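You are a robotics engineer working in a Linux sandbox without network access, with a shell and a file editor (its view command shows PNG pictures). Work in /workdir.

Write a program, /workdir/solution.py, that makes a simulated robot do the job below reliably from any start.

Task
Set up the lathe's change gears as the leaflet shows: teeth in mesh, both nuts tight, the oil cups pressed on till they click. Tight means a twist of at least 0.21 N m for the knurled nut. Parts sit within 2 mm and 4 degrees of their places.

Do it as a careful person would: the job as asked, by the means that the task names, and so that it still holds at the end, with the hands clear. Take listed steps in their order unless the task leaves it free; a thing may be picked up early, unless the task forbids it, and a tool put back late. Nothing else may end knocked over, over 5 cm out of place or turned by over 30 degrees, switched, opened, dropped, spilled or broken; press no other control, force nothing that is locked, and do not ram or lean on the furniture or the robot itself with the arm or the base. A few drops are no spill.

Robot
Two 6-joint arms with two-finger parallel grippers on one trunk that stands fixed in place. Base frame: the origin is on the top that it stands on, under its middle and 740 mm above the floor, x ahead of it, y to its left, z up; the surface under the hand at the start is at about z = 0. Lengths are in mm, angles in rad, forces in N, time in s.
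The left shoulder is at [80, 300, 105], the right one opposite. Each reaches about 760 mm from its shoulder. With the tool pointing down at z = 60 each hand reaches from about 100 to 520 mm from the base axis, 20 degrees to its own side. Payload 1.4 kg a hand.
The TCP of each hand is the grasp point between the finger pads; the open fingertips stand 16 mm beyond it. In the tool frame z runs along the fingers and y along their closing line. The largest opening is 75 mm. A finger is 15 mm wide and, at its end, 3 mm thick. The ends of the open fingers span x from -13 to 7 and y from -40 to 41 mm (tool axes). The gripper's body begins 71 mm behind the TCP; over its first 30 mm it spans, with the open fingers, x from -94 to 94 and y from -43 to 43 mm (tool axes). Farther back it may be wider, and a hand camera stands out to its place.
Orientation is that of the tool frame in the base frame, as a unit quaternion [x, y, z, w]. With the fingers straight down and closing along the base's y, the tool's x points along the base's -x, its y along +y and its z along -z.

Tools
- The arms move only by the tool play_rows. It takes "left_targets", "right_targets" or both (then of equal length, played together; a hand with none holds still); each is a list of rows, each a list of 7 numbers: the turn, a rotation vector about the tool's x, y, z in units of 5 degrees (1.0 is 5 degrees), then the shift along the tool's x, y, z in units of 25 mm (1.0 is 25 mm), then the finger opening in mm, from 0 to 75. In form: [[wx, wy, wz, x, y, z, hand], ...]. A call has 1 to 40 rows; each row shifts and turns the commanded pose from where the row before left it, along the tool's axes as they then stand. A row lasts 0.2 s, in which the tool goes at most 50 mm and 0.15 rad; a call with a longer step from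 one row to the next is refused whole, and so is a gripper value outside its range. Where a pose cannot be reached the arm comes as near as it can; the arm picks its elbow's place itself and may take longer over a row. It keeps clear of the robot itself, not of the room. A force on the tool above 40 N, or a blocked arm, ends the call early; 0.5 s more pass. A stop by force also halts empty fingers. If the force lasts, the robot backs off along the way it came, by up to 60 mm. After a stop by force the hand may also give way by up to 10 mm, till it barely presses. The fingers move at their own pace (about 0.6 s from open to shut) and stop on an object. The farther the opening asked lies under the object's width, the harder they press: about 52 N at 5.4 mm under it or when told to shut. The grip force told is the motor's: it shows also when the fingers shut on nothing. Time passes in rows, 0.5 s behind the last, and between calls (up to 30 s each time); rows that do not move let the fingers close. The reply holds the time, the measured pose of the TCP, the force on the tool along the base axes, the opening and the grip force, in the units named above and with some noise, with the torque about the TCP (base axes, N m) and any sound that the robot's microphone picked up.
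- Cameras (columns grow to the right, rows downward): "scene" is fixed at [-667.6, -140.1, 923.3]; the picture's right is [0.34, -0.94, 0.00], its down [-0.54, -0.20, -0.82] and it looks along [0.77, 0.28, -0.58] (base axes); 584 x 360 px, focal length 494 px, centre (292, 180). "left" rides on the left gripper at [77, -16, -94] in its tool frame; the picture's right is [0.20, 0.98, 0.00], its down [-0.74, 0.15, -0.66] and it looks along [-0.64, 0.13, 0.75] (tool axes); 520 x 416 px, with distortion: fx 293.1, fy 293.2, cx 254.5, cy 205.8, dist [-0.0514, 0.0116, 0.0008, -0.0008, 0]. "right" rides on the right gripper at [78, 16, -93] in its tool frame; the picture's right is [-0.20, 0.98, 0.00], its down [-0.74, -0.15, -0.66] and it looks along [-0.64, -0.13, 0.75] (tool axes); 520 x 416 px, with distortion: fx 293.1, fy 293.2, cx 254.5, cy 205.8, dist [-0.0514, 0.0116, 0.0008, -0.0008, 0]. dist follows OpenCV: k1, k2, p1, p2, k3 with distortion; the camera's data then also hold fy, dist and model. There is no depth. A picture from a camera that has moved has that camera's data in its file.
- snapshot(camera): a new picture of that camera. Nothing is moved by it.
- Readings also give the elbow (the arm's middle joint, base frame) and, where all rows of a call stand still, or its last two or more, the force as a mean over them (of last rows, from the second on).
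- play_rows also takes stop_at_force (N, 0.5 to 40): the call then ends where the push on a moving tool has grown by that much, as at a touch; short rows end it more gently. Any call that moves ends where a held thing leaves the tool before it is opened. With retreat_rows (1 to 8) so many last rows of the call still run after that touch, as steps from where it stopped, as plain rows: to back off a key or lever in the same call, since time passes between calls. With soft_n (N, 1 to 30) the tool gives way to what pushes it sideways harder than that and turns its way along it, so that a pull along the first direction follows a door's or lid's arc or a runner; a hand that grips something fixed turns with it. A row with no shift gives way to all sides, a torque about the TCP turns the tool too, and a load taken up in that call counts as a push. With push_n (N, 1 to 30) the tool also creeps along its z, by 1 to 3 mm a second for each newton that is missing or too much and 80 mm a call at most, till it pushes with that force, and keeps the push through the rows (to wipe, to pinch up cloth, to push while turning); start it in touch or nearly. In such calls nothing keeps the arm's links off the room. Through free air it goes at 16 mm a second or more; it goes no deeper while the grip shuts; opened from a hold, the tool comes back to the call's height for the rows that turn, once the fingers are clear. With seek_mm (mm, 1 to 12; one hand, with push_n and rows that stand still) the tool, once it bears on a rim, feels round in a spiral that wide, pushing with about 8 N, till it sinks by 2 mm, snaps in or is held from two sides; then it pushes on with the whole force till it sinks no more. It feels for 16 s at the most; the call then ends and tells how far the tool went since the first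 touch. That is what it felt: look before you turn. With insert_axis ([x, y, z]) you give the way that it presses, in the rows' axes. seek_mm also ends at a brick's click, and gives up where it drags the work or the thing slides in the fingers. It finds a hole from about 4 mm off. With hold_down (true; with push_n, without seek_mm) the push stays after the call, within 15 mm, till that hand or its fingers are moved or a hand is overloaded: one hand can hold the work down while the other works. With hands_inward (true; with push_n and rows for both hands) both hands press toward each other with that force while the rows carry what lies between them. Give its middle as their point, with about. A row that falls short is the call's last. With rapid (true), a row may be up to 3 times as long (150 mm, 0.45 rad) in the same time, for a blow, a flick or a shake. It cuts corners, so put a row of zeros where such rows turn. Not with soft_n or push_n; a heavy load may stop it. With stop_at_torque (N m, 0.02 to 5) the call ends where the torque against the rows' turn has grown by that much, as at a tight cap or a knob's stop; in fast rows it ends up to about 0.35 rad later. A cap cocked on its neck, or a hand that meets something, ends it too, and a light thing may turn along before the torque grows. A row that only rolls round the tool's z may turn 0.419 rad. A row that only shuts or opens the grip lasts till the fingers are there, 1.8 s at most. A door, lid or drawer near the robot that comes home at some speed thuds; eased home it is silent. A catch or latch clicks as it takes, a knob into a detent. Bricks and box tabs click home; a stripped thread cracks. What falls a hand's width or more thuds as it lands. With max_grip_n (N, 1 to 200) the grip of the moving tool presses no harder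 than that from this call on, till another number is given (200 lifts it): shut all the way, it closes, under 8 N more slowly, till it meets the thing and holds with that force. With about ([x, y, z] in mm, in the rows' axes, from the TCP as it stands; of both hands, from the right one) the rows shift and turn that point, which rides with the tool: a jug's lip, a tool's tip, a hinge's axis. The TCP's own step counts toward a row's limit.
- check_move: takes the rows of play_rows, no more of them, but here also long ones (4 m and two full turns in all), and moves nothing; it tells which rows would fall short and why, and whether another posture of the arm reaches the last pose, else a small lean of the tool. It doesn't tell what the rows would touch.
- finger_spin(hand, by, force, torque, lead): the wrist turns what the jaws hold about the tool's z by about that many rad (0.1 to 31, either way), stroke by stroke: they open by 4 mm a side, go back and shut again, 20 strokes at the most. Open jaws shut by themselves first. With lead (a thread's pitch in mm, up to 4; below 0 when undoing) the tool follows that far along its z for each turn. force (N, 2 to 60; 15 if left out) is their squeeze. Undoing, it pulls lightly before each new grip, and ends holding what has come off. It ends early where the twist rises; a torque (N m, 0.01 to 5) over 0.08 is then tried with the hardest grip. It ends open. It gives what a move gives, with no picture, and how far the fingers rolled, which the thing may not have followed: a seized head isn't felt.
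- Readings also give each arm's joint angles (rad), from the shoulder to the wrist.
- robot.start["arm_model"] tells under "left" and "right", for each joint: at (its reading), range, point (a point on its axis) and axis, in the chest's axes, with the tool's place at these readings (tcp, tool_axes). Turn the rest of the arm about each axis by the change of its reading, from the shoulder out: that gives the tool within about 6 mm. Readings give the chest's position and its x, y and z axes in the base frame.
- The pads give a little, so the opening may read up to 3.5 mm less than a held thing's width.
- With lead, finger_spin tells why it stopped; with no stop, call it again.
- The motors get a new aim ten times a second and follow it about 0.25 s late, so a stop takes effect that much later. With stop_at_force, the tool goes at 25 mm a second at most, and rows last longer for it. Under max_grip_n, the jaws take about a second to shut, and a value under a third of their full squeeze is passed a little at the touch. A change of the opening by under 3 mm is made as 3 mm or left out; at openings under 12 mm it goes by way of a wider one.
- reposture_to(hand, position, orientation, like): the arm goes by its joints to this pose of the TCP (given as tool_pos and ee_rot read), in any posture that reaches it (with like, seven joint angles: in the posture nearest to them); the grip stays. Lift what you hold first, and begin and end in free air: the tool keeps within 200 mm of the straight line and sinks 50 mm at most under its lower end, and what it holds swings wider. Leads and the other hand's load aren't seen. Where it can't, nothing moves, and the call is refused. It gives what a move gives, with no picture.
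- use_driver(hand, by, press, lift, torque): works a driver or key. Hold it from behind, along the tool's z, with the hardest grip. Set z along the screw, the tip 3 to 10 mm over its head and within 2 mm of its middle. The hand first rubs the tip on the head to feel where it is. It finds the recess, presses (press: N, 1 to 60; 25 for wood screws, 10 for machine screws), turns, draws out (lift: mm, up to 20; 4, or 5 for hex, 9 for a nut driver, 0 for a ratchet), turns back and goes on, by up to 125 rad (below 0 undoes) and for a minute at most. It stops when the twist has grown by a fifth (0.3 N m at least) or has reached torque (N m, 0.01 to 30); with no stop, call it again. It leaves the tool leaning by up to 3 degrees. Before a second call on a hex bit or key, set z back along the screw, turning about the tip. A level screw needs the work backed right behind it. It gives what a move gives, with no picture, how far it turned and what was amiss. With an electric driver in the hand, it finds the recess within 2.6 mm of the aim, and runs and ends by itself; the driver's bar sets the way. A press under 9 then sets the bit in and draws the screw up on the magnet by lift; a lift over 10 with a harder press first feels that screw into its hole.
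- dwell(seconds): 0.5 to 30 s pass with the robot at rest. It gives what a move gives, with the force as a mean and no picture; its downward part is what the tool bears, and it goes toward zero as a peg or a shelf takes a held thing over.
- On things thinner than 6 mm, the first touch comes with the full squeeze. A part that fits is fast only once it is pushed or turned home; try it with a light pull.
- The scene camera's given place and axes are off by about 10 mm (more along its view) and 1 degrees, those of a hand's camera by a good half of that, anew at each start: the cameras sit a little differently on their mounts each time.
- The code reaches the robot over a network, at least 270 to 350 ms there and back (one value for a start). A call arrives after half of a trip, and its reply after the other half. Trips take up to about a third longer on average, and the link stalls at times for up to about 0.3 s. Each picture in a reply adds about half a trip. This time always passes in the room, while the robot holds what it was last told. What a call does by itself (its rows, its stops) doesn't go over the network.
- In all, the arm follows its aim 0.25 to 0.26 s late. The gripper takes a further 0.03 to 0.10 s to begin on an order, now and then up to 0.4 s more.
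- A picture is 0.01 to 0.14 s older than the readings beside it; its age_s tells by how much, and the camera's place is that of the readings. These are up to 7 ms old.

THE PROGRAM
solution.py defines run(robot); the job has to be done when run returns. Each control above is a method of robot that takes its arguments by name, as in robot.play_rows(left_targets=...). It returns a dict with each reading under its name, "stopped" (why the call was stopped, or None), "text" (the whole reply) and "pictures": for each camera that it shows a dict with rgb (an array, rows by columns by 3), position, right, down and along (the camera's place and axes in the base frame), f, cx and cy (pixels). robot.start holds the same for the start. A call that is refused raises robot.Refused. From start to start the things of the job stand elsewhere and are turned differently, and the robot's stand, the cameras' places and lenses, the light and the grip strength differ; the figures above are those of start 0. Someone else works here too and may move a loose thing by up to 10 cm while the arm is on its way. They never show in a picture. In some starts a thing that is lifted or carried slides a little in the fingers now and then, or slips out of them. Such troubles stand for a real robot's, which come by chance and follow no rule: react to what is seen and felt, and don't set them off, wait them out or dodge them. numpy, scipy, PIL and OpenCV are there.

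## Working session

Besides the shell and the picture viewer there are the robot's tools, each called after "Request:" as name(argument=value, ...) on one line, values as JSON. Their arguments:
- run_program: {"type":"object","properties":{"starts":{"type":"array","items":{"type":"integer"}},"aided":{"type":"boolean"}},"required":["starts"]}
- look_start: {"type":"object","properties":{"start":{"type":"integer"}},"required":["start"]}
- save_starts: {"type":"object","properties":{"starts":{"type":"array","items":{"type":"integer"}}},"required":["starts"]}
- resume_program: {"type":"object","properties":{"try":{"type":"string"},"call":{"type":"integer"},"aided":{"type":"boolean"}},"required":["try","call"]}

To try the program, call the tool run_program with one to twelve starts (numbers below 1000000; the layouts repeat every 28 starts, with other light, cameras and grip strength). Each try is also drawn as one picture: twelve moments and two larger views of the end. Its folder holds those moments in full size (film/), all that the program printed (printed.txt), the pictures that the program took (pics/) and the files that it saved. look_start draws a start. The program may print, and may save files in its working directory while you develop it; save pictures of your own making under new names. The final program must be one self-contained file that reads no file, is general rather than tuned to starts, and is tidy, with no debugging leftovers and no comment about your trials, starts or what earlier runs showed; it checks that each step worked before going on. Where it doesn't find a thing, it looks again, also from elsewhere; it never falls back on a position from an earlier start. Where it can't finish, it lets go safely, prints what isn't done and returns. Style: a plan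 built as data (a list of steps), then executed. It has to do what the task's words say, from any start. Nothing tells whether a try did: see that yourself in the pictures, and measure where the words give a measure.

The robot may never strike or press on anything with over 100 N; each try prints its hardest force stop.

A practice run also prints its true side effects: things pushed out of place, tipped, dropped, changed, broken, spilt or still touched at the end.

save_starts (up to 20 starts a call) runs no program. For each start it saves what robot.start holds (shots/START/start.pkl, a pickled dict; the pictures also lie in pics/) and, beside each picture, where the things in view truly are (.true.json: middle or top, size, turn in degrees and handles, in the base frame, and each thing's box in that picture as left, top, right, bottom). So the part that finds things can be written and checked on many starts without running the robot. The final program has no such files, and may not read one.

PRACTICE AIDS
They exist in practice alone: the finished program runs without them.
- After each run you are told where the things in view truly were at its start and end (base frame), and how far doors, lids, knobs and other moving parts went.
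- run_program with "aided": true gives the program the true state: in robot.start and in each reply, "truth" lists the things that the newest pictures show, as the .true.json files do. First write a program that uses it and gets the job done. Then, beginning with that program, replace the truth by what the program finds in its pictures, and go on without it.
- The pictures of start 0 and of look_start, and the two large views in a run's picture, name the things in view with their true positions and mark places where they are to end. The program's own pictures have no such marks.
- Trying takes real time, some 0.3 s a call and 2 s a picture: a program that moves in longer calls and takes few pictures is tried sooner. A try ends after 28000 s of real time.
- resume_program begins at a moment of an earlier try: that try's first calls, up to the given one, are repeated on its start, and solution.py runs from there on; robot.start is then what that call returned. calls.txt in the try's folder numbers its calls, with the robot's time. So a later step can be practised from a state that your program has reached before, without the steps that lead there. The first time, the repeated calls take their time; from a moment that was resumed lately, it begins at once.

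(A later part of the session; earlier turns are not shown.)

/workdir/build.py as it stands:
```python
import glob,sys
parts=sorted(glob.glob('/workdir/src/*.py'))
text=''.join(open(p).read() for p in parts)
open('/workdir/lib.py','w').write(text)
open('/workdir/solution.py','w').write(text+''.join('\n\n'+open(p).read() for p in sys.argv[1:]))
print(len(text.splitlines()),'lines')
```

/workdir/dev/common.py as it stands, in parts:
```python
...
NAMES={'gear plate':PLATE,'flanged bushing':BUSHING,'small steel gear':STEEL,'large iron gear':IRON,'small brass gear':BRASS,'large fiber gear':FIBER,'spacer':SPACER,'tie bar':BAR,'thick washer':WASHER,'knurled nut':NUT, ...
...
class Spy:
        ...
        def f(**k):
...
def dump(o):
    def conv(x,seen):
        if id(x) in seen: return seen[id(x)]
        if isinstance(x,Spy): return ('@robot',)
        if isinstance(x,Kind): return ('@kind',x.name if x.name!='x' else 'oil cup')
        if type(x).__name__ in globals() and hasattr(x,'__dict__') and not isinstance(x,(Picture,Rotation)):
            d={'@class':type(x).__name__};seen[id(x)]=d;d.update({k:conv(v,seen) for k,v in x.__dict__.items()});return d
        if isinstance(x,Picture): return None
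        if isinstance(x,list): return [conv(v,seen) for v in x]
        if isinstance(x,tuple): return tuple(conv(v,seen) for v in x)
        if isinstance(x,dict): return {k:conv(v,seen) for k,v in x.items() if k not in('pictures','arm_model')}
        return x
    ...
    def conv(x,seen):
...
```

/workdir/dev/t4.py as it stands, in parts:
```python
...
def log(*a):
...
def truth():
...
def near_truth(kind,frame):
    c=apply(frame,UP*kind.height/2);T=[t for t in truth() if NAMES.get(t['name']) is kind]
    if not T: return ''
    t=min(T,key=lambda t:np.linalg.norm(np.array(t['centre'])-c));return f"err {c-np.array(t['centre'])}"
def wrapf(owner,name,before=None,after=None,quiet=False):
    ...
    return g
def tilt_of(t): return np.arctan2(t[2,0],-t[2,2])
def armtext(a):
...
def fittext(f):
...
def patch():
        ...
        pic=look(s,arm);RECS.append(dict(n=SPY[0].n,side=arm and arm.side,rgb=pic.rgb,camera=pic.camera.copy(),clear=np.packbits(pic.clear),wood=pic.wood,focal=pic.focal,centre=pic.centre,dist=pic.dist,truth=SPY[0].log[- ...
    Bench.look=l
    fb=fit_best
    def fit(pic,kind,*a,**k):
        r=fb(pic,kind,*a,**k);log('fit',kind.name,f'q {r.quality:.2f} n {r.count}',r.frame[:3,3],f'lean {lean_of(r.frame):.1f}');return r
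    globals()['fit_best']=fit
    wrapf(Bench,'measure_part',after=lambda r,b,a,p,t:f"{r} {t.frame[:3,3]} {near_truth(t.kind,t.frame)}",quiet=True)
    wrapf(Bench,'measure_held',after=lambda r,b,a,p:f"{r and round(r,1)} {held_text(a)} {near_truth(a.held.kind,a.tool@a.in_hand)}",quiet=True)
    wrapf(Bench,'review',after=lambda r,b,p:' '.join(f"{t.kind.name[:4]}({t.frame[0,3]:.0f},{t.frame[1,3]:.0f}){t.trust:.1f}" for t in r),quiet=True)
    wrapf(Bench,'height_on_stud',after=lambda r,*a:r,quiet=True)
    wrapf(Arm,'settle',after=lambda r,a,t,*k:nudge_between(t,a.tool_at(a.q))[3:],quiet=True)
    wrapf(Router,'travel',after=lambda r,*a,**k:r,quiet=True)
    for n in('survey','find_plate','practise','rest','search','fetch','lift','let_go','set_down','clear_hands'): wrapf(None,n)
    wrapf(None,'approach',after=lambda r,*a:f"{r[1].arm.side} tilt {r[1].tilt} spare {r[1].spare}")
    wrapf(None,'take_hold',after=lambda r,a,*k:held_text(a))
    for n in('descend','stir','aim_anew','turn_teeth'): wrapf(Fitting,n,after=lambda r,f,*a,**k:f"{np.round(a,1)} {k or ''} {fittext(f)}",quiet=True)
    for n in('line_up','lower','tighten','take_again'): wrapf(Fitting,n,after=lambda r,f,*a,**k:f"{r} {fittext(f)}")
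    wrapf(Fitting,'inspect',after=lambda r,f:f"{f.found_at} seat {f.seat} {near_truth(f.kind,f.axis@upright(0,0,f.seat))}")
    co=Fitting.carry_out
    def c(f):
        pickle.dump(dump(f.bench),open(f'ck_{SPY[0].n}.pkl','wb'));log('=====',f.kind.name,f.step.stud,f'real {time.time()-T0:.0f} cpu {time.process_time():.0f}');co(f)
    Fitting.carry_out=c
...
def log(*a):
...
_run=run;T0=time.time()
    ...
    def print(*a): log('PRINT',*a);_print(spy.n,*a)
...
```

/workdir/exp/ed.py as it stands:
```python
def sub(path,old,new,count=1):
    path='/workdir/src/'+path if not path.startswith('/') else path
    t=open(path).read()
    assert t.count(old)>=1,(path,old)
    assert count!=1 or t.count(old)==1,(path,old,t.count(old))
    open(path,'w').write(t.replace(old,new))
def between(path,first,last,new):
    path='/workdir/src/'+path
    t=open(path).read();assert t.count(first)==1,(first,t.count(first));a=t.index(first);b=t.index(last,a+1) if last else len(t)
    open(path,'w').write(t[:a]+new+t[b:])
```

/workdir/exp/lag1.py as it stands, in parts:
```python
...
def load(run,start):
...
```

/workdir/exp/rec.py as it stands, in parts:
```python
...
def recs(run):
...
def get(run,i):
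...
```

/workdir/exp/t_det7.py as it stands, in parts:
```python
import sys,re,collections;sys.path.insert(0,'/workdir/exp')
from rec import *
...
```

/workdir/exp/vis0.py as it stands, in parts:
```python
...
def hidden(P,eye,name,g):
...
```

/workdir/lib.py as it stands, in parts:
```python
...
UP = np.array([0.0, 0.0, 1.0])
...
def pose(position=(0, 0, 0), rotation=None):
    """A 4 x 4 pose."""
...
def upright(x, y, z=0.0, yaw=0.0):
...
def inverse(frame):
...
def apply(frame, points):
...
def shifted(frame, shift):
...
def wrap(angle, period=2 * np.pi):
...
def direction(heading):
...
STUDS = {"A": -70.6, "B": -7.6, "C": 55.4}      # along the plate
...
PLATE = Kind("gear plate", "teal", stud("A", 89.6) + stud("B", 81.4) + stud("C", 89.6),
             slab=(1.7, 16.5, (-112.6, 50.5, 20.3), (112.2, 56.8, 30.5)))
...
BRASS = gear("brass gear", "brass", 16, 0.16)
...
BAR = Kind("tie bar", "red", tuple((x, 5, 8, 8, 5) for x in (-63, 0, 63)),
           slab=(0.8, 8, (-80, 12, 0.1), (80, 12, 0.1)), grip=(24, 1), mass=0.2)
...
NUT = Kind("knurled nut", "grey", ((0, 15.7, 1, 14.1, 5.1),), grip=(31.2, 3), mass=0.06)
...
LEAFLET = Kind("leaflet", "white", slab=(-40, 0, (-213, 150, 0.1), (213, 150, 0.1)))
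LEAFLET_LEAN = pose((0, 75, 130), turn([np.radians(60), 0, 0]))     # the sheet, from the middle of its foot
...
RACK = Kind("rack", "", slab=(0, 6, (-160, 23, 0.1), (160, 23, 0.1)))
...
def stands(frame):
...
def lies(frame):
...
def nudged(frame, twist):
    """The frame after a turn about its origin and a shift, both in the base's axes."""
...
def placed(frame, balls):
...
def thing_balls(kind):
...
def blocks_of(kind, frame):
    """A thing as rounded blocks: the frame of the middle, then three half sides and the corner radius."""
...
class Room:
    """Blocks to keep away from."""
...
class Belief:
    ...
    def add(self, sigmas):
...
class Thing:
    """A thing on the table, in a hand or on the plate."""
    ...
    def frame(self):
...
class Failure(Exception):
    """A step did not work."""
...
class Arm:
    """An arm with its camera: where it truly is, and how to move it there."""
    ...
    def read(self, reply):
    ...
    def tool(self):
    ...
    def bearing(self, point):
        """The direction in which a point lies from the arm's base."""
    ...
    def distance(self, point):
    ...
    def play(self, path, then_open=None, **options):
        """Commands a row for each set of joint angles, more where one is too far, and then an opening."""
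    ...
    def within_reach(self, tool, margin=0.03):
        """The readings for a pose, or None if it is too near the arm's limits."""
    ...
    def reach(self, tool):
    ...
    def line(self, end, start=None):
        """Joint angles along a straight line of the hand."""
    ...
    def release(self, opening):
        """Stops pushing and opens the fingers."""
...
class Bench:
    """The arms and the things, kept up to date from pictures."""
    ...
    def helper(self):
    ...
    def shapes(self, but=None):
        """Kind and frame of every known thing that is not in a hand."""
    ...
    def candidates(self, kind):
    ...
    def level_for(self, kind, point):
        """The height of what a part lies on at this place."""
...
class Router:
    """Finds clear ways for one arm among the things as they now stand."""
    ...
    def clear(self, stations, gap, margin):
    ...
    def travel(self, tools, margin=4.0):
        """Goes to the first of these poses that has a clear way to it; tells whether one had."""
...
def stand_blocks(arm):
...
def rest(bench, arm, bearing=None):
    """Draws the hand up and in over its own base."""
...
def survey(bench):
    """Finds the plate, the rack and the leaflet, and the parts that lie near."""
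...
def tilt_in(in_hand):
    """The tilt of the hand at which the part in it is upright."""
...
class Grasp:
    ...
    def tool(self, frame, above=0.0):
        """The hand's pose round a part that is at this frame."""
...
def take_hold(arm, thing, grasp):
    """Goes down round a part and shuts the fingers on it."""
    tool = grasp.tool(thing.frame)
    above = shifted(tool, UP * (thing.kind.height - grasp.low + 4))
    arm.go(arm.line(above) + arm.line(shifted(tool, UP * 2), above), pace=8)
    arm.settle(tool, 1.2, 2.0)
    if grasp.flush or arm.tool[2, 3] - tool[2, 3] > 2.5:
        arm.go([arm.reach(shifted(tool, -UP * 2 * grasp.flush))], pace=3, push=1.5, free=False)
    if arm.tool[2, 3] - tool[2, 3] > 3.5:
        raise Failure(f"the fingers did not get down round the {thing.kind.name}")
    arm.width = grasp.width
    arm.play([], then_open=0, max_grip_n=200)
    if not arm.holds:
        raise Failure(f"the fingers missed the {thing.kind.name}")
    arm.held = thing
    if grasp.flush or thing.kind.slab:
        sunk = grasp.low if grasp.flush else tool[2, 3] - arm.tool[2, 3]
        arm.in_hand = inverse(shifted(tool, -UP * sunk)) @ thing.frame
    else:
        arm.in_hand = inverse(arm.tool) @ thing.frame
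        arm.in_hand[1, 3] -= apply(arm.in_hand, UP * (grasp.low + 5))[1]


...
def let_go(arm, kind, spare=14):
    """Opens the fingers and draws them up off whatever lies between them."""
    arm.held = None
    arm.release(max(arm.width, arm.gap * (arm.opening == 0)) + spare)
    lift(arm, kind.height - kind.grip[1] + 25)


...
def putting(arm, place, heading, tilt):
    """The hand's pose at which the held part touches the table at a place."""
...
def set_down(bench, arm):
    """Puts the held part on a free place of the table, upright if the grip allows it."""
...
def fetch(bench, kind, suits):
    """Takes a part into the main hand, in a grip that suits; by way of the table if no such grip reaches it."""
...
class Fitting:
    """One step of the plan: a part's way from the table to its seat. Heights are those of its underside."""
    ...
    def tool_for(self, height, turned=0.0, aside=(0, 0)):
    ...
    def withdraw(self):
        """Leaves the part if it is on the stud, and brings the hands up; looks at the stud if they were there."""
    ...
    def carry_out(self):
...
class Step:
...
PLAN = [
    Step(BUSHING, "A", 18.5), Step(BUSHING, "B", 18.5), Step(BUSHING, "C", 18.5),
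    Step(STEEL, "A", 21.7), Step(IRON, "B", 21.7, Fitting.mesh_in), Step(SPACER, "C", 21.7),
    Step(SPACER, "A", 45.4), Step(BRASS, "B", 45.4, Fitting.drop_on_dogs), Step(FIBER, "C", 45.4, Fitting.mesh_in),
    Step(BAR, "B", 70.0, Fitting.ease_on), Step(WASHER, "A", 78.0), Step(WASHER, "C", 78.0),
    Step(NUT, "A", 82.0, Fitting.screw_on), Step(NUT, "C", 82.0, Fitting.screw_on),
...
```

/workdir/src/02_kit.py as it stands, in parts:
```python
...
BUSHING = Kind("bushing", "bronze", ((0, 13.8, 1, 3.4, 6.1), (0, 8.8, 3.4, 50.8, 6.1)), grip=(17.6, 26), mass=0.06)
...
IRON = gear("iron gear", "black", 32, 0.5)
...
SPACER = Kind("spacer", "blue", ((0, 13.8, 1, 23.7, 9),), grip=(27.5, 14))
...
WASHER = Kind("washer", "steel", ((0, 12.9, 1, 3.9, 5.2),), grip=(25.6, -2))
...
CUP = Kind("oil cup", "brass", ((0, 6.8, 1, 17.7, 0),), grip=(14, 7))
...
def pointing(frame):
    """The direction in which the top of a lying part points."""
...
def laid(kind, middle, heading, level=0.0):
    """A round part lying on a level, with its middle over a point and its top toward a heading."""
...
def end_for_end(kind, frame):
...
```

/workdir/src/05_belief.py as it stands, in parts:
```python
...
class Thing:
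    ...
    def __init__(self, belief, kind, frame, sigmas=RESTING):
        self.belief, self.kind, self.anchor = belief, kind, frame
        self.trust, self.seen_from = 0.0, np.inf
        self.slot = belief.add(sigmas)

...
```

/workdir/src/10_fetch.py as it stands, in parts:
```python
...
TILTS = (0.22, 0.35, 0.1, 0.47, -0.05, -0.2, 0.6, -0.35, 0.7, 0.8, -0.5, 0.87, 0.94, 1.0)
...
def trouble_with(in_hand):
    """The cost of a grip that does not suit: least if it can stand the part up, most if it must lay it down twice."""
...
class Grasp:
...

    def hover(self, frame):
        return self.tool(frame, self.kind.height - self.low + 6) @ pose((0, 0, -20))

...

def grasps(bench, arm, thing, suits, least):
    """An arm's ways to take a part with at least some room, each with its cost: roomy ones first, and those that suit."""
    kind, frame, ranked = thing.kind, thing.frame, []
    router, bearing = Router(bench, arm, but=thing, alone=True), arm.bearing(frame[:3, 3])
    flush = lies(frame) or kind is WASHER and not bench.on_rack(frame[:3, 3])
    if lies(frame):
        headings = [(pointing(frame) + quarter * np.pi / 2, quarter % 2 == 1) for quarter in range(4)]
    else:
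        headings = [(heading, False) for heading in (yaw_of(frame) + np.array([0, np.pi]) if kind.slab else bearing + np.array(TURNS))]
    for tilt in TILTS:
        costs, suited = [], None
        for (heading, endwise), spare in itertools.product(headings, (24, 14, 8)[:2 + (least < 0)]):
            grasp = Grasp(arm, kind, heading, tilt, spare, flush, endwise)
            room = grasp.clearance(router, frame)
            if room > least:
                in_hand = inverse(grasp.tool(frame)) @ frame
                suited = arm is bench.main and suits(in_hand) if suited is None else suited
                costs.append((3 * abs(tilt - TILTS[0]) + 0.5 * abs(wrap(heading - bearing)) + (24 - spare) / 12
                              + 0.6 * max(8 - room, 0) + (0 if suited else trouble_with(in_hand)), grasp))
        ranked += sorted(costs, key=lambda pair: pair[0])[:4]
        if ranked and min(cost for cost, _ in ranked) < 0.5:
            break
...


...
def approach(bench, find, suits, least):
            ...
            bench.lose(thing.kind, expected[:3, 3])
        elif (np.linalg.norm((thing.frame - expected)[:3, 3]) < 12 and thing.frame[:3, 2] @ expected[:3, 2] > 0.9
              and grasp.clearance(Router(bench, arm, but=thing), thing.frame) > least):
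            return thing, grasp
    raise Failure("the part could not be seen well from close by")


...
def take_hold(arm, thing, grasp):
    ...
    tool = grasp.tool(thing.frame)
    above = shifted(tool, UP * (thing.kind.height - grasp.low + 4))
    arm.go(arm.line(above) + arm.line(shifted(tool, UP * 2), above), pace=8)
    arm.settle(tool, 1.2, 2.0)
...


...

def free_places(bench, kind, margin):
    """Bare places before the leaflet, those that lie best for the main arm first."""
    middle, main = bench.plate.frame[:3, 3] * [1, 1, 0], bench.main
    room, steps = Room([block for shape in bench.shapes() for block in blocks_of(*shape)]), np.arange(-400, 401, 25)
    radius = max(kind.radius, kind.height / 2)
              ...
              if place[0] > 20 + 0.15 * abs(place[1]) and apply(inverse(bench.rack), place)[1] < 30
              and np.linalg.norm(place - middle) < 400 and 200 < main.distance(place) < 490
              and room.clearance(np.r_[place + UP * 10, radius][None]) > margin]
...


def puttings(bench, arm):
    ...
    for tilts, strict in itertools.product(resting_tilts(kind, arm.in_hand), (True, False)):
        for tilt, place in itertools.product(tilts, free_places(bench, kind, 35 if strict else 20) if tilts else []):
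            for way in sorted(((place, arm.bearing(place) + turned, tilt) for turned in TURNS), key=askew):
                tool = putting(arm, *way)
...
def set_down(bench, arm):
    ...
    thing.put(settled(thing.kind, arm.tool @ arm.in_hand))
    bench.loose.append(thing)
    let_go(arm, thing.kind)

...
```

```bash
cd /workdir; cat > /tmp/e5.py <<'EOF'
import sys;sys.path.insert(0,'/workdir/exp')
from ed import *
sub('10_fetch.py','''    arm.width = grasp.width
''','')
sub('10_fetch.py','''    tool = grasp.tool(thing.frame)
    above =''','''    tool, arm.width = grasp.tool(thing.frame), grasp.width
    above =''')
sub('10_fetch.py','''    arm.release(max(arm.width, arm.gap * (arm.opening == 0)) + spare)''','''    arm.release(arm.opening or max(arm.width, arm.gap) + spare)''')
EOF
python /tmp/e5.py; python build.py
cat > exp/fake.py <<'EOF'
import sys;sys.path.insert(0,'/workdir')
import lib
from lib import *
exec(open('/workdir/dev/common.py').read())
ALL=pickle.load(open('/workdir/allt.pkl','rb'))
def tframe(t): return upright(*t['centre'][:2],15 if t['name'] in('tie bar','thick washer') else 0,np.radians(t['yaw']))
class R: pass
def go(s,st,pace=30,then_open=None,**k):
    s.resting=False
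    if len(st): s.q=np.array(st[-1]);s.command=s.q.copy()
    if s.opening or not s.held and s.gap>45: s.gap=s.opening
    if then_open is not None: s.opening=then_open;s.gap=then_open or s.width
Arm.go=go;Arm.play=go
Bench.look=lambda s,a:None;Bench.measure_plate=Bench.measure_held=Bench.measure_part=Bench.recognise_plate=lambda *a:True
Bench.review=lambda s,p:list(s.loose);Bench.height_on_stud=lambda s,p,k,ax,lo,hi:lo+2.5
LOGS=[];BB=[None]
th=lib.take_hold
def take(arm,thing,g):
    B=BB[0]
    if arm is not B.main or g.tilt!=.22 or g.spare!=24 or not stands(thing.frame): LOGS.append(f"{thing.kind.name[:4]}:{'H' if arm is not B.main else ''}{'E' if g.endwise else 'L' if lies(thing.frame) else '' if stands(thing.frame) else 'V'}t{g.tilt}{'s%d'%g.spare if g.spare!=24 else ''}r{arm.distance(thing.frame[:3,3]):.0f}")
    th(arm,thing,g)
lib.take_hold=take
sd=lib.set_down
def setd(b,a):
    t=a.held;ih=a.in_hand;sd(b,a);tt=np.arctan2(a.tool[2,0],-a.tool[2,2])
    LOGS.append(f"{'STAND' if stands(t.frame) else 'LAY' if lies(t.frame) else 'INV'}({tt:.2f}/{tilt_in(ih):.2f})")
lib.set_down=setd
def way(f):
    f.arm.go([f.arm.reach(f.tool_for(f.seat))],5);f.fast=True
    if f.kind in(NUT,BRASS):
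        arc=(len(f.arc(1,f.seat,46,.13))+len(f.arc(-1,f.seat,46,.13)))*.13
        if arc<3.2: LOGS.append(f"{f.kind.name[:4]}arc{arc:.1f}")
def make(n):
    r=R();r.start=pickle.load(open(f'/workdir/shots/{n}/start.pkl','rb'));T=list(ALL[n].values());LOGS.clear()
    BB[0]=b=Bench(r,[s.kind for s in PLAN])
    for t in T:
        if t['name'] in NAMES:
            x=Thing(b.belief,NAMES[t['name']],tframe(t));x.trust=1
            if x.kind is PLATE: b.plate=x
            else: b.loose.append(x)
    bar=[t for t in b.loose if t.kind is BAR][0].frame@pose((0,0,-15))
    if apply(inverse(bar),b.plate.frame[:3,3])[1]>0: bar=bar@upright(0,0,0,np.pi)
    b.rack=bar@pose((52,0,0));b.fixtures+=[(LEAFLET,bar@pose((30,95,0))@LEAFLET_LEAN),(RACK,b.rack)]
    b.main=min(b.arms,key=lambda a:a.distance(b.plate.frame[:3,3]))
    for a in b.arms: a.opening=a.gap=0;rest(b,a);a.practised=True
    return b
EOF
cat > exp/t_plan.py <<'EOF'
import sys;sys.path.insert(0,'/workdir/exp')
from fake import *
for n in [int(a) for a in sys.argv[1:]] or range(28):
    b=make(n);t0=time.time()
    for s in PLAN:
        if not b.candidates(s.kind): b.fitted.append((s.kind,upright(STUDS[s.stud],0,s.seat)));continue
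        try: Fitting(b,Step(s.kind,s.stud,s.seat,way)).carry_out()
        except Failure as e: print('FAIL',e);break
    print(n,f'{time.time()-t0:.0f}s r{b.main.distance(b.plate.frame[:3,3]):.0f}',' '.join(LOGS)[:400],flush=True)
EOF
export OMP_NUM_THREADS=1 OPENBLAS_NUM_THREADS=1; (timeout 550 python exp/t_plan.py 0 1 2 3 4 5 6 7 8 9 10 11 12 13 14 15 > /tmp/a.txt 2>&1 &  timeout 550 python exp/t_plan.py 18 19 20 21 22 23 24 25 26 27 16 17 > /tmp/b.txt 2>&1; wait); cat /tmp/a.txt /tmp/b.txt
```

```text
2287 lines
0 8s r338 stee:t0.47r552 spac:Ht0.7r340 STAND(-0.70/0.70) fibe:t0.35r544 oil :t0.35r546
1 8s r349 bush:t0.8r641 STAND(-0.80/0.80) fibe:t0.35r518 knur:t-0.05r114 oil :t0.47r252
2 8s r340 bush:t0.47r539 iron:Ht0.22r228 STAND(-0.22/0.22) spac:t0.47r524 bras:t0.47r555
3 8s r344 stee:t0.6r583 STAND(-0.60/0.60) spac:Ht0.22r200 STAND(-0.22/0.22) fibe:t0.6r605 STAND(-0.60/0.60)
4 8s r271 spac:Ht0.47r206 STAND(-0.47/0.47) bras:t0.35r523
5 5s r344 bush:t0.47r542 bush:t0.6r595 STAND(-0.60/0.60) fibe:t0.7r632 STAND(-0.70/0.70)
6 6s r350 bush:t0.35r521 spac:Ht0.6r330 STAND(-0.60/0.60) fibe:t0.8r650 STAND(-0.80/0.80)
7 4s r344 bush:t0.47r546 fibe:t0.6r584 STAND(-0.60/0.60)
8 5s r349 bush:t0.6r567 STAND(-0.60/0.60) stee:t0.35r538 spac:Ht0.22r280 STAND(-0.22/0.22)
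9 4s r360 spac:t0.35r538 wash:t0.35r527 knur:t0.6r594 STAND(-0.60/0.60)
10 8s r331 bush:t0.6r596 STAND(-0.60/0.60) stee:t0.35r519 spac:Ht0.22r218 STAND(-0.22/0.22) knur:t-0.05s14r377
11 12s r250 spac:Ht0.22r190 STAND(-0.22/0.22) spac:t0.6r495 STAND(-0.60/0.60) fibe:t0.35r538 oil :t-0.05r113
12 7s r319 bush:t0.6r576 STAND(-0.60/0.60) bush:t-0.05r118 fibe:t0.8r644 STAND(-0.80/0.80) oil :t0.35r530
13 8s r326 bush:t-0.05r402 bush:Ht0.22r150 STAND(-0.22/0.22) iron:t0.35r510
14 6s r337 fibe:t0.7r621 STAND(-0.70/0.70) oil :t0.47r569
15 10s r339 bush:t0.47r542 spac:Ht0.22r241 STAND(-0.22/0.22) fibe:t0.6r579 STAND(-0.60/0.60) knur:t-0.5r95 STAND(0.50/-0.50) oil :t0.35r516
18 7s r333 bras:t0.7r624 STAND(-0.70/0.70) fibe:t0.47r551 knur:t-0.5r94 STAND(0.50/-0.50)
19 6s r355 stee:t0.7r628 STAND(-0.70/0.70) iron:t0.35r519 fibe:t0.35r515
20 6s r201 spac:t0.1r279 bras:t0.47r578 brasarc1.6 fibe:t0.35r536
21 8s r342 bush:t0.35r500 bush:t0.47r536 stee:t0.47r546 fibe:t0.8r665 STAND(-0.80/0.80) oil :t0.1r123
Trouble with the steel gear: the left hand cannot reach [695. 348.  44.].
Trouble with the steel gear: the left hand cannot reach [695. 348.  44.].
Trouble with the steel gear: the left hand cannot reach [695. 348.  44.].
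Trouble with the steel gear: the left hand cannot reach [695. 348.  44.].
Trouble with the steel gear: the left hand cannot reach [695. 348.  44.].
Trouble with the steel gear: the left hand cannot reach [695. 348.  44.].
Trouble with the steel gear: the left hand cannot reach [695. 348.  44.].
Trouble with the steel gear: the left hand cannot reach [695. 348.  44.].
FAIL the steel gear could not be fitted on stud A
22 2s r333 stee:t0.7r642 stee:t0.7r642 stee:t0.7r642 stee:t0.7r642 stee:t0.7r642 stee:t0.7r642 stee:t0.7r642 stee:t0.7r642
23 8s r323 bush:t0.35r505 stee:t0.8r655 STAND(-0.80/0.80) bras:t0.47r544 knur:Ht0.22r261 STAND(-0.22/0.22)
24 7s r309 bush:t0.35r501 iron:Ht0.22r221 STAND(-0.22/0.22) fibe:t0.6r585 STAND(-0.60/0.60)
25 4s r330 fibe:t0.35r541 knur:t0.35r522
26 6s r328 bush:t0.35r510 fibe:t0.8r644 STAND(-0.80/0.80) knur:Ht0.22r226 STAND(-0.22/0.22) oil :t-0.2r101 STAND(0.20/-0.20)
27 4s r343 bush:t0.7r619 STAND(-0.70/0.70) oil :t0.47r566
Trouble with the iron gear: there is no place to set the iron gear down.
Trouble with the iron gear: there is no place to set the iron gear down.
Trouble with the iron gear: there is no place to set the iron gear down.
Trouble with the iron gear: there is no place to set the iron gear down.
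Trouble with the iron gear: there is no place to set the iron gear down.
Trouble with the iron gear: there is no place to set the iron gear down.
Trouble with the iron gear: there is no place to set the iron gear down.
Trouble with the iron gear: there is no place to set the iron gear down.
FAIL the iron gear could not be fitted on stud B
16 3s r327 iron:Ht0.22r174
17 10s r265 bush:t0.35r521 iron:Ht0.22r242 STAND(-0.22/0.22) iron:t0.1r471 spac:t0.6r240 STAND(-0.60/0.60)
```

```bash
cd /workdir; cat > /tmp/e6.py <<'EOF'
import sys;sys.path.insert(0,'/workdir/exp')
from ed import *
between('10_fetch.py','    def hover(self, frame):','def grasps(','''    def over(self, frame):
        return self.tool(frame, self.kind.height - self.low + 5)

    def hover(self, frame):
        return self.over(frame) @ pose((0, 0, -20))

    def clearance(self, router, frame):
        """The least room that the hand has on its way down and while it shuts."""
        stations = []
        for tool, margin in ((self.tool, 0.05), (self.over, 0.02), (self.hover, 0.05)):
            stations.append(self.arm.within_reach(tool(frame), margin))
            if stations[-1] is None:
                return -np.inf
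        low, over, high = stations
        return min(router.clearance(q, gap) for q, gap in
                   ((low, self.opening), (low, self.width), ((low + over) / 2, self.opening), (high, self.opening)))


''')
sub('10_fetch.py','''    above = shifted(tool, UP * (thing.kind.height - grasp.low + 4))
    arm.go(arm.line(above) + arm.line(shifted(tool, UP * 2), above), pace=8)''','''    over = grasp.over(thing.frame)
    arm.go(arm.line(over) + arm.line(shifted(tool, UP * 2), over), pace=8)''')
sub('10_fetch.py','def free_places(bench, kind, margin):','def free_places(bench, kind, margin, farthest):')
sub('10_fetch.py','200 < main.distance(place) < 490','200 < main.distance(place) < farthest')
sub('10_fetch.py','''        for tilt, place in itertools.product(tilts, free_places(bench, kind, 35 if strict else 20) if tilts else []):
''','''        for tilt, place in itertools.product(tilts, free_places(bench, kind, *((35, 490) if strict else (20, 620)))):
''')
EOF
python /tmp/e6.py; python build.py; export OMP_NUM_THREADS=1 OPENBLAS_NUM_THREADS=1; python exp/t_plan.py 22 16 20 21; python - <<'EOF'
import pickle,numpy as np
A=pickle.load(open('/workdir/allt.pkl','rb'))
for n in(16,20): print([(t['name'][-9:],np.round(t['centre'][:2]).tolist(),t['yaw']) for t in A[n].values()])
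EOF
```

```text
2292 lines
22 8s r333 stee:t0.87r642 STAND(-0.87/0.87) iron:Ht0.22r268 STAND(-0.22/0.22) bras:t0.6r594 STAND(-0.60/0.60) fibe:t0.35r538
Trouble with the iron gear: there is no place to set the iron gear down.
Trouble with the iron gear: there is no place to set the iron gear down.
Trouble with the iron gear: there is no place to set the iron gear down.
Trouble with the iron gear: there is no place to set the iron gear down.
Trouble with the iron gear: there is no place to set the iron gear down.
Trouble with the iron gear: there is no place to set the iron gear down.
Trouble with the iron gear: there is no place to set the iron gear down.
Trouble with the iron gear: there is no place to set the iron gear down.
FAIL the iron gear could not be fitted on stud B
16 6s r327 iron:Ht0.22r174
20 6s r201 spac:t0.1r279 bras:t0.47r578 brasarc1.6 fibe:t0.35r536
21 8s r342 bush:t0.35r500 bush:t0.47r536 stee:t0.47r546 fibe:t0.87r665 STAND(-0.87/0.87) oil :t0.1r123
[('ear plate', [255.0, 38.0], -131.0), ('d bushing', [362.0, 223.0], -173.0), ('d bushing', [265.0, 378.0], 170.0), ('d bushing', [549.0, 238.0], 81.0), ('teel gear', [287.0, 278.0], 116.0), ('iron gear', [-40.0, -158.0], 27.0), ('rass gear', [509.0, 287.0], 116.0), ('iber gear', [459.0, 143.0], 138.0), ('spacer', [13.0, -85.0], -155.0), ('spacer', [89.0, -123.0], 101.0), ('tie bar', [331.0, -24.0], -138.0), ('ck washer', [252.0, -122.0], -135.0), ('ck washer', [205.0, -150.0], -135.0), ('urled nut', [104.0, 30.0], 66.0), ('urled nut', [121.0, 153.0], -132.0), ('oil cup', [47.0, 88.0], 114.0)]
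[('ear plate', [260.0, 318.0], 136.0), ('d bushing', [429.0, 519.0], 11.0), ('d bushing', [534.0, 376.0], -36.0), ('d bushing', [433.0, 371.0], -155.0), ('teel gear', [473.0, 294.0], -178.0), ('iron gear', [235.0, 135.0], 58.0), ('rass gear', [632.0, 385.0], 43.0), ('iber gear', [592.0, 233.0], 39.0), ('spacer', [104.0, 25.0], 171.0), ('spacer', [130.0, -86.0], 154.0), ('tie bar', [444.0, 79.0], -135.0), ('ck washer', [315.0, -49.0], -135.0), ('urled nut', [230.0, -49.0], 101.0), ('urled nut', [363.0, 158.0], 57.0), ('oil cup', [395.0, 342.0], -136.0), ('oil cup', [146.0, 195.0], -61.0)]
```

```bash
cd /workdir; sed -i 's/(35, 490) if strict else (20, 620)/(35, 490) if strict else (8, 620)/; s/np.arange(-400, 401, 25)/np.arange(-400, 401, 20)/' src/10_fetch.py; python build.py; export OMP_NUM_THREADS=1 OPENBLAS_NUM_THREADS=1; python exp/t_plan.py 16 17 | uniq; cat > /tmp/t.py <<'EOF'
import sys;sys.path.insert(0,'/workdir/exp')
from fake import *
b=make(16)
for s in PLAN[:4]: Fitting(b,Step(s.kind,s.stud,s.seat,way)).carry_out()
for m in(8,20):
  P=free_places(b,IRON,m,620);print(m,[(p[:2].round().tolist(),round(b.helper.distance(p)),round(b.main.distance(p))) for p in P if b.helper.distance(p)<540])
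EOF
python /tmp/t.py
```

```text
2292 lines
16 16s r327 iron:Ht0.22r174 STAND(-0.22/0.22) iron:t-0.05r344 spac:Ht0.6r220 STAND(-0.60/0.60) wash:t0.35r473 knur:t0.47r274 oil :t0.1r213
17 15s r265 bush:t0.35r521 iron:Ht0.22r242 STAND(-0.22/0.22) iron:t-0.05r416 spac:t0.6r240 STAND(-0.60/0.60)
8 [([95.0, -42.0], 260, 344), ([115.0, -62.0], 244, 366), ([195.0, 138.0], 458, 211), ([215.0, 158.0], 483, 210), ([255.0, 198.0], 535, 220), ([235.0, 198.0], 528, 203), ([115.0, -182.0], 130, 485), ([55.0, -182.0], 118, 482), ([135.0, -202.0], 123, 508), ([115.0, -202.0], 112, 505), ([95.0, -202.0], 104, 503), ([75.0, -202.0], 99, 502), ([55.0, -202.0], 98, 502), ([135.0, -222.0], 108, 527), ([115.0, -222.0], 95, 525), ([155.0, -222.0], 123, 531), ([95.0, -222.0], 85, 523), ([75.0, -222.0], 79, 522), ([55.0, -222.0], 78, 522), ([115.0, -242.0], 80, 545), ([95.0, -242.0], 68, 543), ([75.0, -242.0], 60, 542), ([95.0, -262.0], 52, 563), ([75.0, -262.0], 41, 562), ([75.0, -282.0], 23, 582)]
20 [([235.0, 198.0], 528, 203), ([115.0, -202.0], 112, 505), ([95.0, -202.0], 104, 503), ([75.0, -202.0], 99, 502), ([55.0, -202.0], 98, 502), ([135.0, -222.0], 108, 527), ([115.0, -222.0], 95, 525), ([95.0, -222.0], 85, 523), ([75.0, -222.0], 79, 522), ([55.0, -222.0], 78, 522), ([115.0, -242.0], 80, 545), ([95.0, -242.0], 68, 543), ([75.0, -242.0], 60, 542), ([95.0, -262.0], 52, 563), ([75.0, -262.0], 41, 562), ([75.0, -282.0], 23, 582)]
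```

```bash
cd /workdir; cat > exp/t_plan2.py <<'EOF'
import sys;sys.path.insert(0,'/workdir/exp')
from fake import *
for seed in range(int(sys.argv[1]),int(sys.argv[2])):
    rng=np.random.default_rng(seed);n=int(rng.integers(28));b=make(n);k=int(rng.choice([0,1,2,5,6,14,15,16]));kind=PLAN[k].kind
    for s in PLAN[:k]:
        c=b.candidates(s.kind);b.fitted.append((s.kind,upright(STUDS[s.stud],0,s.seat)));b.wanted.remove(s.kind)
        if c: b.loose.remove(c[0])
    c=b.candidates(kind);src=c[0].frame[:3,3] if c else b.plate.frame[:3,3]+[-150,0,0]
    for t in c: b.loose.remove(t)
    room=Room([bl for sh in b.shapes() for bl in blocks_of(*sh)]+[bl for a in b.arms for bl in stand_blocks(a)])
    touch=rng.random()<.4
    while True:
        p=src+(b.plate.frame[:3,3]-src)*rng.random()+np.r_[rng.normal(size=2)*55,0];lvl=b.level_for(kind,p)
        fr=laid(kind,p,rng.uniform(-3.14,3.14),lvl)
        if kind is SPACER and np.cos(pointing(fr)-b.main.bearing(p))>0: fr=end_for_end(kind,fr)
        if kind is CUP and rng.random()<.15: fr=end_for_end(kind,upright(*p[:2],lvl))
        balls=placed(fr,thing_balls(kind));balls=balls[balls[:,2]>lvl+3.5];cl=room.clearance(balls)+2
        if cl>0.2 and (not touch or cl<2) and p[0]>0: break
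    t=Thing(b.belief,kind,fr);t.trust=1;b.loose.append(t);t0=time.time();msg=''
    try: fetch(b,kind,Fitting(b,PLAN[k]).suits)
    except Failure as e: msg='FAIL '+str(e)
    print(seed,f"L{n} {kind.name[:4]} r{b.main.distance(p):.0f} lvl{lvl:.0f} cl{cl:.0f} dir{wrap(pointing(fr)+np.pi-b.main.bearing(p)):.1f} {time.time()-t0:.0f}s",' '.join(LOGS).replace(kind.name[:4]+':','')[:200],msg,flush=True)
EOF
export OMP_NUM_THREADS=1 OPENBLAS_NUM_THREADS=1; (timeout 560 python exp/t_plan2.py 0 25 > /tmp/a.txt 2>&1 &  timeout 560 python exp/t_plan2.py 25 50 > /tmp/b.txt 2>&1; wait); cat /tmp/a.txt /tmp/b.txt
```

```text
0 L23 oil  r247 lvl0 cl0 dir-1.6 4s Et0.7s14r246 LAY(-0.22/-0.77) Lt0.7r324 STAND(0.63/-0.87) 
1 L13 spac r333 lvl0 cl21 dir-0.4 2s Lt0.7r344 STAND(0.63/-0.87) 
2 L23 bush r348 lvl16 cl0 dir2.0 1s Lt0.1r338 LAY(-0.00/-1.57) Lt0.8r343 STAND(0.75/-0.87) 
3 L22 bush r332 lvl16 cl2 dir-1.4 1s  FAIL there is no clear way to the part
4 L20 oil  r244 lvl16 cl4 dir2.7 4s Et0.1r236 LAY(-0.22/-1.25) Lt0.7r327 STAND(0.63/-0.87) 
5 L18 oil  r272 lvl0 cl13 dir2.5 10s Lt0.7r264 LAY(-0.58/2.27) Lt0.7r367 STAND(0.63/-0.87) 
6 L12 spac r388 lvl0 cl1 dir-1.3 4s Et-0.05s14r392 LAY(-0.22/1.31) Lt0.7r328 STAND(0.63/-0.87) 
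7 L26 oil  r244 lvl0 cl115 dir-3.0 4s Et0.22r235 LAY(-0.22/-1.06) Lt0.7r323 STAND(0.63/-0.87) 
8 L20 bush r361 lvl0 cl42 dir2.7 2s Et0.22r338 LAY(-0.22/-2.92) Lt0.8r339 STAND(0.75/-0.87) 
9 L11 oil  r212 lvl16 cl1 dir-1.3 1s  FAIL there is no clear way to the part
10 L21 oil  r296 lvl0 cl2 dir1.9 3s HLt0.7s8r454 STAND(0.63/-0.87) 
11 L3 bush r474 lvl0 cl62 dir-2.7 1s Et0.35r452 LAY(-0.22/-2.79) Lt0.8r348 STAND(0.75/-0.87) 
12 L17 bush r487 lvl0 cl50 dir1.5 1s Et0.22r488 LAY(-0.22/-2.92) Lt0.8r347 STAND(0.75/-0.87) 
13 L25 oil  r155 lvl0 cl82 dir2.4 4s  FAIL the part could not be seen well from close by
14 L4 oil  r224 lvl16 cl2 dir-1.5 1s  FAIL there is no clear way to the part
15 L26 oil  r244 lvl0 cl116 dir0.7 3s Lt0.7r251 STAND(0.63/-0.87) 
16 L15 spac r423 lvl0 cl86 dir-0.8 3s Lt0.7r432 STAND(0.63/-0.87) 
17 L20 oil  r243 lvl0 cl1 dir2.6 1s  FAIL there is no clear way to the part
18 L25 spac r206 lvl0 cl81 dir-1.6 4s Et0.22r206 LAY(-0.22/-1.22) Lt0.7r328 STAND(0.63/-0.87) 
19 L16 spac r400 lvl16 cl4 dir0.8 3s Lt0.1r409 LAY(-0.10/-1.47) Lt0.7r331 STAND(0.63/-0.87) 
20 L24 bush r328 lvl0 cl58 dir-0.1 1s Lt0.8r353 STAND(0.75/-0.87) 
21 L8 oil  r198 lvl0 cl70 dir1.7 2s HLt0.7r549 STAND(0.63/-0.87) 
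22 L21 bush r354 lvl16 cl2 dir-2.2 1s Et-0.05r340 LAY(-0.22/3.09) Lt0.8r342 STAND(0.75/-0.87) 
23 L1 oil  r238 lvl0 cl108 dir-1.0 3s Lt0.7r243 STAND(0.63/-0.87) 
24 L10 bush r263 lvl0 cl4 dir-2.3 2s Et0.7s8r247 LAY(-0.22/-2.44) Lt0.8r331 STAND(0.75/-0.87) 
25 L14 bush r334 lvl16 cl2 dir-2.1 1s Et0.6r321 LAY(-0.22/-2.54) Lt0.8r348 STAND(0.75/-0.87) 
26 L24 spac r322 lvl16 cl2 dir0.7 3s HEt0.7r497 LAY(-0.22/-1.14) Lt0.7r331 STAND(0.63/-0.87) 
27 L0 oil  r338 lvl16 cl1 dir2.1 4s  FAIL there is no clear way to the part
28 L18 oil  r228 lvl0 cl65 dir2.2 4s Et0.22r223 LAY(-0.22/1.34) Lt0.7r331 STAND(0.63/-0.87) 
29 L26 bush r348 lvl16 cl4 dir0.4 1s Et0.35r372 LAY(-0.22/-2.79) Lt0.8r299 STAND(0.75/-0.87) 
30 L2 bush r464 lvl0 cl24 dir-2.4 1s Et0.22r445 LAY(-0.22/-2.92) Lt0.8r338 STAND(0.75/-0.87) 
31 L15 oil  r311 lvl16 cl0 dir-2.0 1s  FAIL there is no clear way to the part
32 L24 bush r407 lvl0 cl44 dir-0.5 1s Lt0.8r429 STAND(0.75/-0.87) 
33 L24 spac r363 lvl0 cl9 dir-0.2 3s Lt-0.05r375 LAY(0.05/-1.62) Lt0.7r333 STAND(0.63/-0.87) 
34 L1 bush r587 lvl0 cl13 dir-1.2 1s Et0.6r596 LAY(-0.22/-2.54) Lt0.8r341 STAND(0.75/-0.87) 
35 L2 bush r418 lvl0 cl87 dir-1.3 1s Lt0.8r425 STAND(0.75/-0.87) 
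36 L10 bush r300 lvl16 cl2 dir-0.1 1s Lt0.6r325 STAND(0.72/-1.07) 
37 L4 oil  r293 lvl0 cl74 dir2.6 3s Et0.1r285 LAY(-0.22/1.03) Lt0.7r330 STAND(0.63/-0.87) 
38 L6 spac r470 lvl0 cl1 dir1.3 3s Et0.22r472 LAY(-0.22/1.19) Lt0.7r335 STAND(0.63/-0.87) 
39 L27 spac r274 lvl0 cl94 dir-0.2 2s Lt0.7r285 STAND(0.63/-0.87) 
40 L15 oil  r412 lvl0 cl2 dir-0.0 4s Et0.22s14r421 LAY(-0.22/1.59) Lt0.7r323 STAND(0.63/-0.87) 
41 L18 oil  r274 lvl0 cl6 dir2.9 4s Et-0.2r266 LAY(-0.22/-1.32) Lt0.7r329 STAND(0.63/-0.87) 
42 L2 oil  r223 lvl0 cl36 dir-1.0 3s Lt0.7r227 STAND(0.63/-0.87) 
43 L14 oil  r375 lvl0 cl0 dir-2.6 4s Et0.7r367 LAY(-0.22/2.17) Lt0.7r328 STAND(0.63/-0.87) 
44 L18 bush r366 lvl16 cl2 dir1.0 2s Lt0.47r380 LAY(-0.37/-1.20) Lt0.8r342 STAND(0.75/-0.87) 
45 L25 spac r368 lvl16 cl4 dir-0.8 3s Lt0.1r376 LAY(-0.10/-1.47) Lt0.7r329 STAND(0.63/-0.87) 
46 L14 oil  r284 lvl0 cl0 dir-0.4 4s Lt0.8r292 STAND(0.65/-0.77) 
47 L2 oil  r201 lvl0 cl106 dir2.0 4s Et0.22r197 LAY(-0.22/1.01) Lt0.7r336 STAND(0.63/-0.87) 
48 L3 spac r302 lvl16 cl4 dir-1.1 4s Lt0.1r307 LAY(-0.10/-1.47) Lt0.7r333 STAND(0.63/-0.87) 
49 L1 bush r225 lvl0 cl13 dir0.5 1s Et0.22r247 LAY(-0.22/-2.92) Lt0.8r341 STAND(0.75/-0.87) 
```

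```bash
cd /workdir; cat > /tmp/e7.py <<'EOF'
import sys;sys.path.insert(0,'/workdir/exp')
from ed import *
sub('05_belief.py','''        self.trust, self.seen_from = 0.0, np.inf
''','''        self.trust, self.seen_from, self.tried = 0.0, np.inf, []
''')
sub('10_fetch.py','''                costs.append((3 * abs(tilt - TILTS[0]) + 0.5 * abs(wrap(heading - bearing)) + (24 - spare) / 12
                              + 0.6 * max(8 - room, 0) + (0 if suited else trouble_with(in_hand)), grasp))
''','''                failures = sum(old.arm is arm and old.tilt == tilt and abs(wrap(old.heading - heading)) < 0.2 for old in thing.tried)
                costs.append((3 * abs(tilt - TILTS[0]) + 0.5 * abs(wrap(heading - bearing)) + (24 - spare) / 12 + 2 * failures
                              + 0.6 * max(8 - room, 0) + (0 if suited else trouble_with(in_hand)), grasp))
''')
sub('10_fetch.py','''        elif (np.linalg.norm((thing.frame - expected)[:3, 3]) < 12 and thing.frame[:3, 2] @ expected[:3, 2] > 0.9
              and grasp.clearance(Router(bench, arm, but=thing), thing.frame) > least):
            return thing, grasp
''','''        elif np.linalg.norm((thing.frame - expected)[:3, 3]) < 12 and thing.frame[:3, 2] @ expected[:3, 2] > 0.9:
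            thing.tried.append(grasp)
            if grasp.clearance(Router(bench, arm, but=thing), thing.frame) > least:
                return thing, grasp
''')
sub('10_fetch.py','''    bench.loose.append(thing)
    let_go''','''    thing.tried.clear()
    bench.loose.append(thing)
    let_go''')
EOF
python /tmp/e7.py; python build.py; export OMP_NUM_THREADS=1 OPENBLAS_NUM_THREADS=1; sed 's/^    try: fetch/    print([(round(c,1),g.arm.side,g.tilt,round(wrap(g.heading-g.arm.bearing(p)),1),round(g.clearance(Router(b,g.arm,but=t),fr))) for a in b.arms for c,g in grasps(b,a,t,lambda i:False,1)[:6]],p)\n    try: fetch/' exp/t_plan2.py > /tmp/t.py; python /tmp/t.py 13 14
```

```text
2295 lines
[(np.float64(7.4), 'left', 0.22, np.float64(0.8), 33), (np.float64(7.7), 'left', 0.1, np.float64(0.8), 34), (np.float64(7.8), 'left', 0.35, np.float64(0.8), 27), (np.float64(8.1), 'left', 0.47, np.float64(0.8), 19), (np.float64(8.2), 'left', -0.05, np.float64(0.8), 27), (np.float64(8.2), 'left', 0.22, np.float64(0.8), 33), (np.float64(5.7), 'right', 0.7, np.float64(0.5), 1), (np.float64(6.2), 'right', 0.8, np.float64(0.5), 8), (np.float64(6.5), 'right', 0.7, np.float64(0.5), 2), (np.float64(7.1), 'right', 0.8, np.float64(0.5), 8), (np.float64(7.6), 'right', 0.35, np.float64(0.5), -36), (np.float64(8.0), 'right', 0.47, np.float64(0.5), -18)] [192.  217.9   0. ]
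13 L25 oil  r155 lvl0 cl82 dir2.4 3s HLt0.8r542 STAND(0.65/-0.77) 
```

```bash
cd /workdir; cat > /tmp/e8.py <<'EOF'
import sys;sys.path.insert(0,'/workdir/exp')
from ed import *
sub('/workdir/dev/common.py','''        if isinstance(x,list): return [conv(v,seen) for v in x]
''','''        if isinstance(x,set): return {conv(v,seen) for v in x}
        if isinstance(x,list): return [conv(v,seen) for v in x]
''',count=2)
sub('/workdir/dev/t4.py','''f"{t.kind.name[:4]}({t.frame[0,3]:.0f},{t.frame[1,3]:.0f}){t.trust:.1f}"''','''f"{t.kind.name[:4]}{state(t.frame)}({t.frame[0,3]:.0f},{t.frame[1,3]:.0f}){t.trust:.1f}"''')
sub('/workdir/dev/t4.py','def tilt_of(t)','''def state(f): return '' if stands(f) else f"[L{pointing(f):.1f}]" if lies(f) else '[V]'
def tilt_of(t)''')
sub('/workdir/dev/t4.py',"c=apply(frame,UP*kind.height/2)","c=apply(frame,UP*kind.height/2)") 
sub('/workdir/dev/t4.py','''return f"err {c-np.array(t['centre'])}"''','''return f"err {c-np.array(t['centre'])}"+(f" T{t['tilt']}" if t.get('tilt',0)>3 else '')''')
sub('/workdir/dev/t4.py',"'let_go','set_down','clear_hands'): wrapf(None,n)","""'let_go','clear_hands','make_room'): wrapf(None,n)
    wrapf(None,'set_down',after=lambda r,b,a:f"{state(b.loose[-1].frame)} {b.loose[-1].frame[:3,3]} {near_truth(b.loose[-1].kind,b.loose[-1].frame)}")
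    wr=Bench.wrong_way_round
    def w(p,f): r=wr(p,f);log('wrong_way_round',r);return r
    Bench.wrong_way_round=staticmethod(w)
    wrapf(Fitting,'move',after=lambda r,f,t,*a,**k:f"{len(t)} {fittext(f)}",quiet=True) if 0 else None""")
sub('/workdir/dev/t4.py','''spare {r[1].spare}")''','''spare {r[1].spare} {state(r[0].frame)} {'ENDS' if r[1].endwise else ''}")''')
EOF
python /tmp/e8.py
cat > dev/drop.py <<'EOF'
def dropping(steps):
    def mode(spy):
        rng=np.random.default_rng(int(abs(spy.start['left_tool_pos'][0])*10));lu=Fitting.line_up;left=set(steps)
        def line_up(f):
            b,arm,k=f.bench,f.arm,len(f.bench.fitted)
            if k not in left: return lu(f)
            left.discard(k);router=Router(b,arm);P=free_places(b,f.kind,25,430);P=[p for p in P if np.linalg.norm(p-b.plate.frame[:3,3])<260]
            for i in rng.permutation(len(P)):
                if router.travel([shifted(putting(arm,P[i],arm.bearing(P[i]),.22),UP*110)],margin=0): break
            end=nudged(arm.tool,np.r_[direction(rng.uniform(0,6.3))*.4,direction(arm.bearing(P[i])+rng.choice([-1.57,1.57]))*30])
            arm.go([arm.reach(end)]);arm.play([],then_open=60);spy.dwell(seconds=1.5)
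            log('FORCED DROP',[(t['centre'],t['tilt']) for t in truth() if NAMES.get(t['name']) is f.kind])
            raise Failure('forced drop')
        Fitting.line_up=line_up
        del PLAN[DEVSTEPS:];_run(spy)
    return mode
EOF
cat > dev/cfg.py <<'EOF'
DEVCAP=900;DEVSTEPS=17
MODES={0:dropping([0,5,14]),4:dropping([1,6,15]),8:dropping([2,10,14]),24:dropping([0,12,15,16]),27:dropping([1,5,14,16])}
EOF
python build.py dev/common.py dev/t4.py dev/drop.py dev/cfg.py; python -c "
import ast;ast.parse(open('solution.py').read())"; python -m pyflakes lib.py 2>&1 | head
```

```text
2295 lines
python3.13: No module named pyflakes
```

```bash
cd /workdir; cat >> dev/drop.py <<'EOF'
def recoveries(kinds):
    def mode(spy):
        rng=np.random.default_rng(int(abs(spy.start['left_tool_pos'][0])*10));b=Bench(spy,[s.kind for s in PLAN]);survey(b);arm=b.main
        cand=Bench.candidates;hidden=[]
        for kind in kinds:
            f=Fitting(b,[s for s in PLAN if s.kind is kind][0]);log('=====',kind.name)
            try:
                Bench.candidates=cand;fetch(b,kind,f.suits)
                router=Router(b,arm);P=free_places(b,kind,15,430);P=[p for p in P if np.linalg.norm(p-b.plate.frame[:3,3])<260]
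                for i in rng.permutation(len(P)):
                    if router.travel([shifted(putting(arm,P[i],arm.bearing(P[i]),.22),UP*110)],margin=0): break
                end=nudged(arm.tool,np.r_[direction(rng.uniform(0,6.3))*.45,direction(arm.bearing(P[i])+rng.choice([-1.57,1.57]))*20])
                if arm.within_reach(end) is not None: arm.go([arm.reach(end)])
                arm.play([],then_open=60);spy.dwell(seconds=1.5)
                print('FORCED DROP',kind.name,P[i][:2],[(np.round(t['centre']).tolist(),t['tilt']) for t in truth() if NAMES.get(t['name']) is kind])
                hidden[:]=[t.frame[:3,3] for t in cand(b,kind)]
                Bench.candidates=lambda s,k:[t for t in cand(s,k) if k is not kind or all(np.linalg.norm(t.frame[:3,3]-h)>25 for h in hidden)]
                f.withdraw()
            except Failure as e: print('fail before',e);f.withdraw();continue
            for attempt in range(3):
                try:
                    if arm.held: set_down(b,arm)
                    fetch(b,kind,f.suits);print('RECOVERED',kind.name,[(np.round(t['centre']).tolist(),t['tilt']) for t in truth() if NAMES.get(t['name']) is kind and t['centre'][2]>kind.height/2+10]);set_down(b,arm);break
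                except Failure as e: print('fail',e);b.toppled.add(kind);f.withdraw()
    return mode
EOF
cat > dev/cfg.py <<'EOF'
DEVCAP=330;DEVSTEPS=17
MODES={n:recoveries(k) for n,k in {0:(BUSHING,CUP,SPACER,CUP),4:(CUP,BUSHING,CUP,WASHER),8:(SPACER,CUP,BUSHING,CUP),24:(CUP,CUP,BUSHING,SPACER),27:(BUSHING,SPACER,CUP,CUP),9:(CUP,BUSHING,WASHER,CUP),13:(BUSHING,CUP,SPACER,NUT),20:(BUSHING,CUP,CUP,SPACER)}.items()}
EOF
python build.py dev/common.py dev/t4.py dev/drop.py dev/cfg.py
```

```text
2295 lines
```

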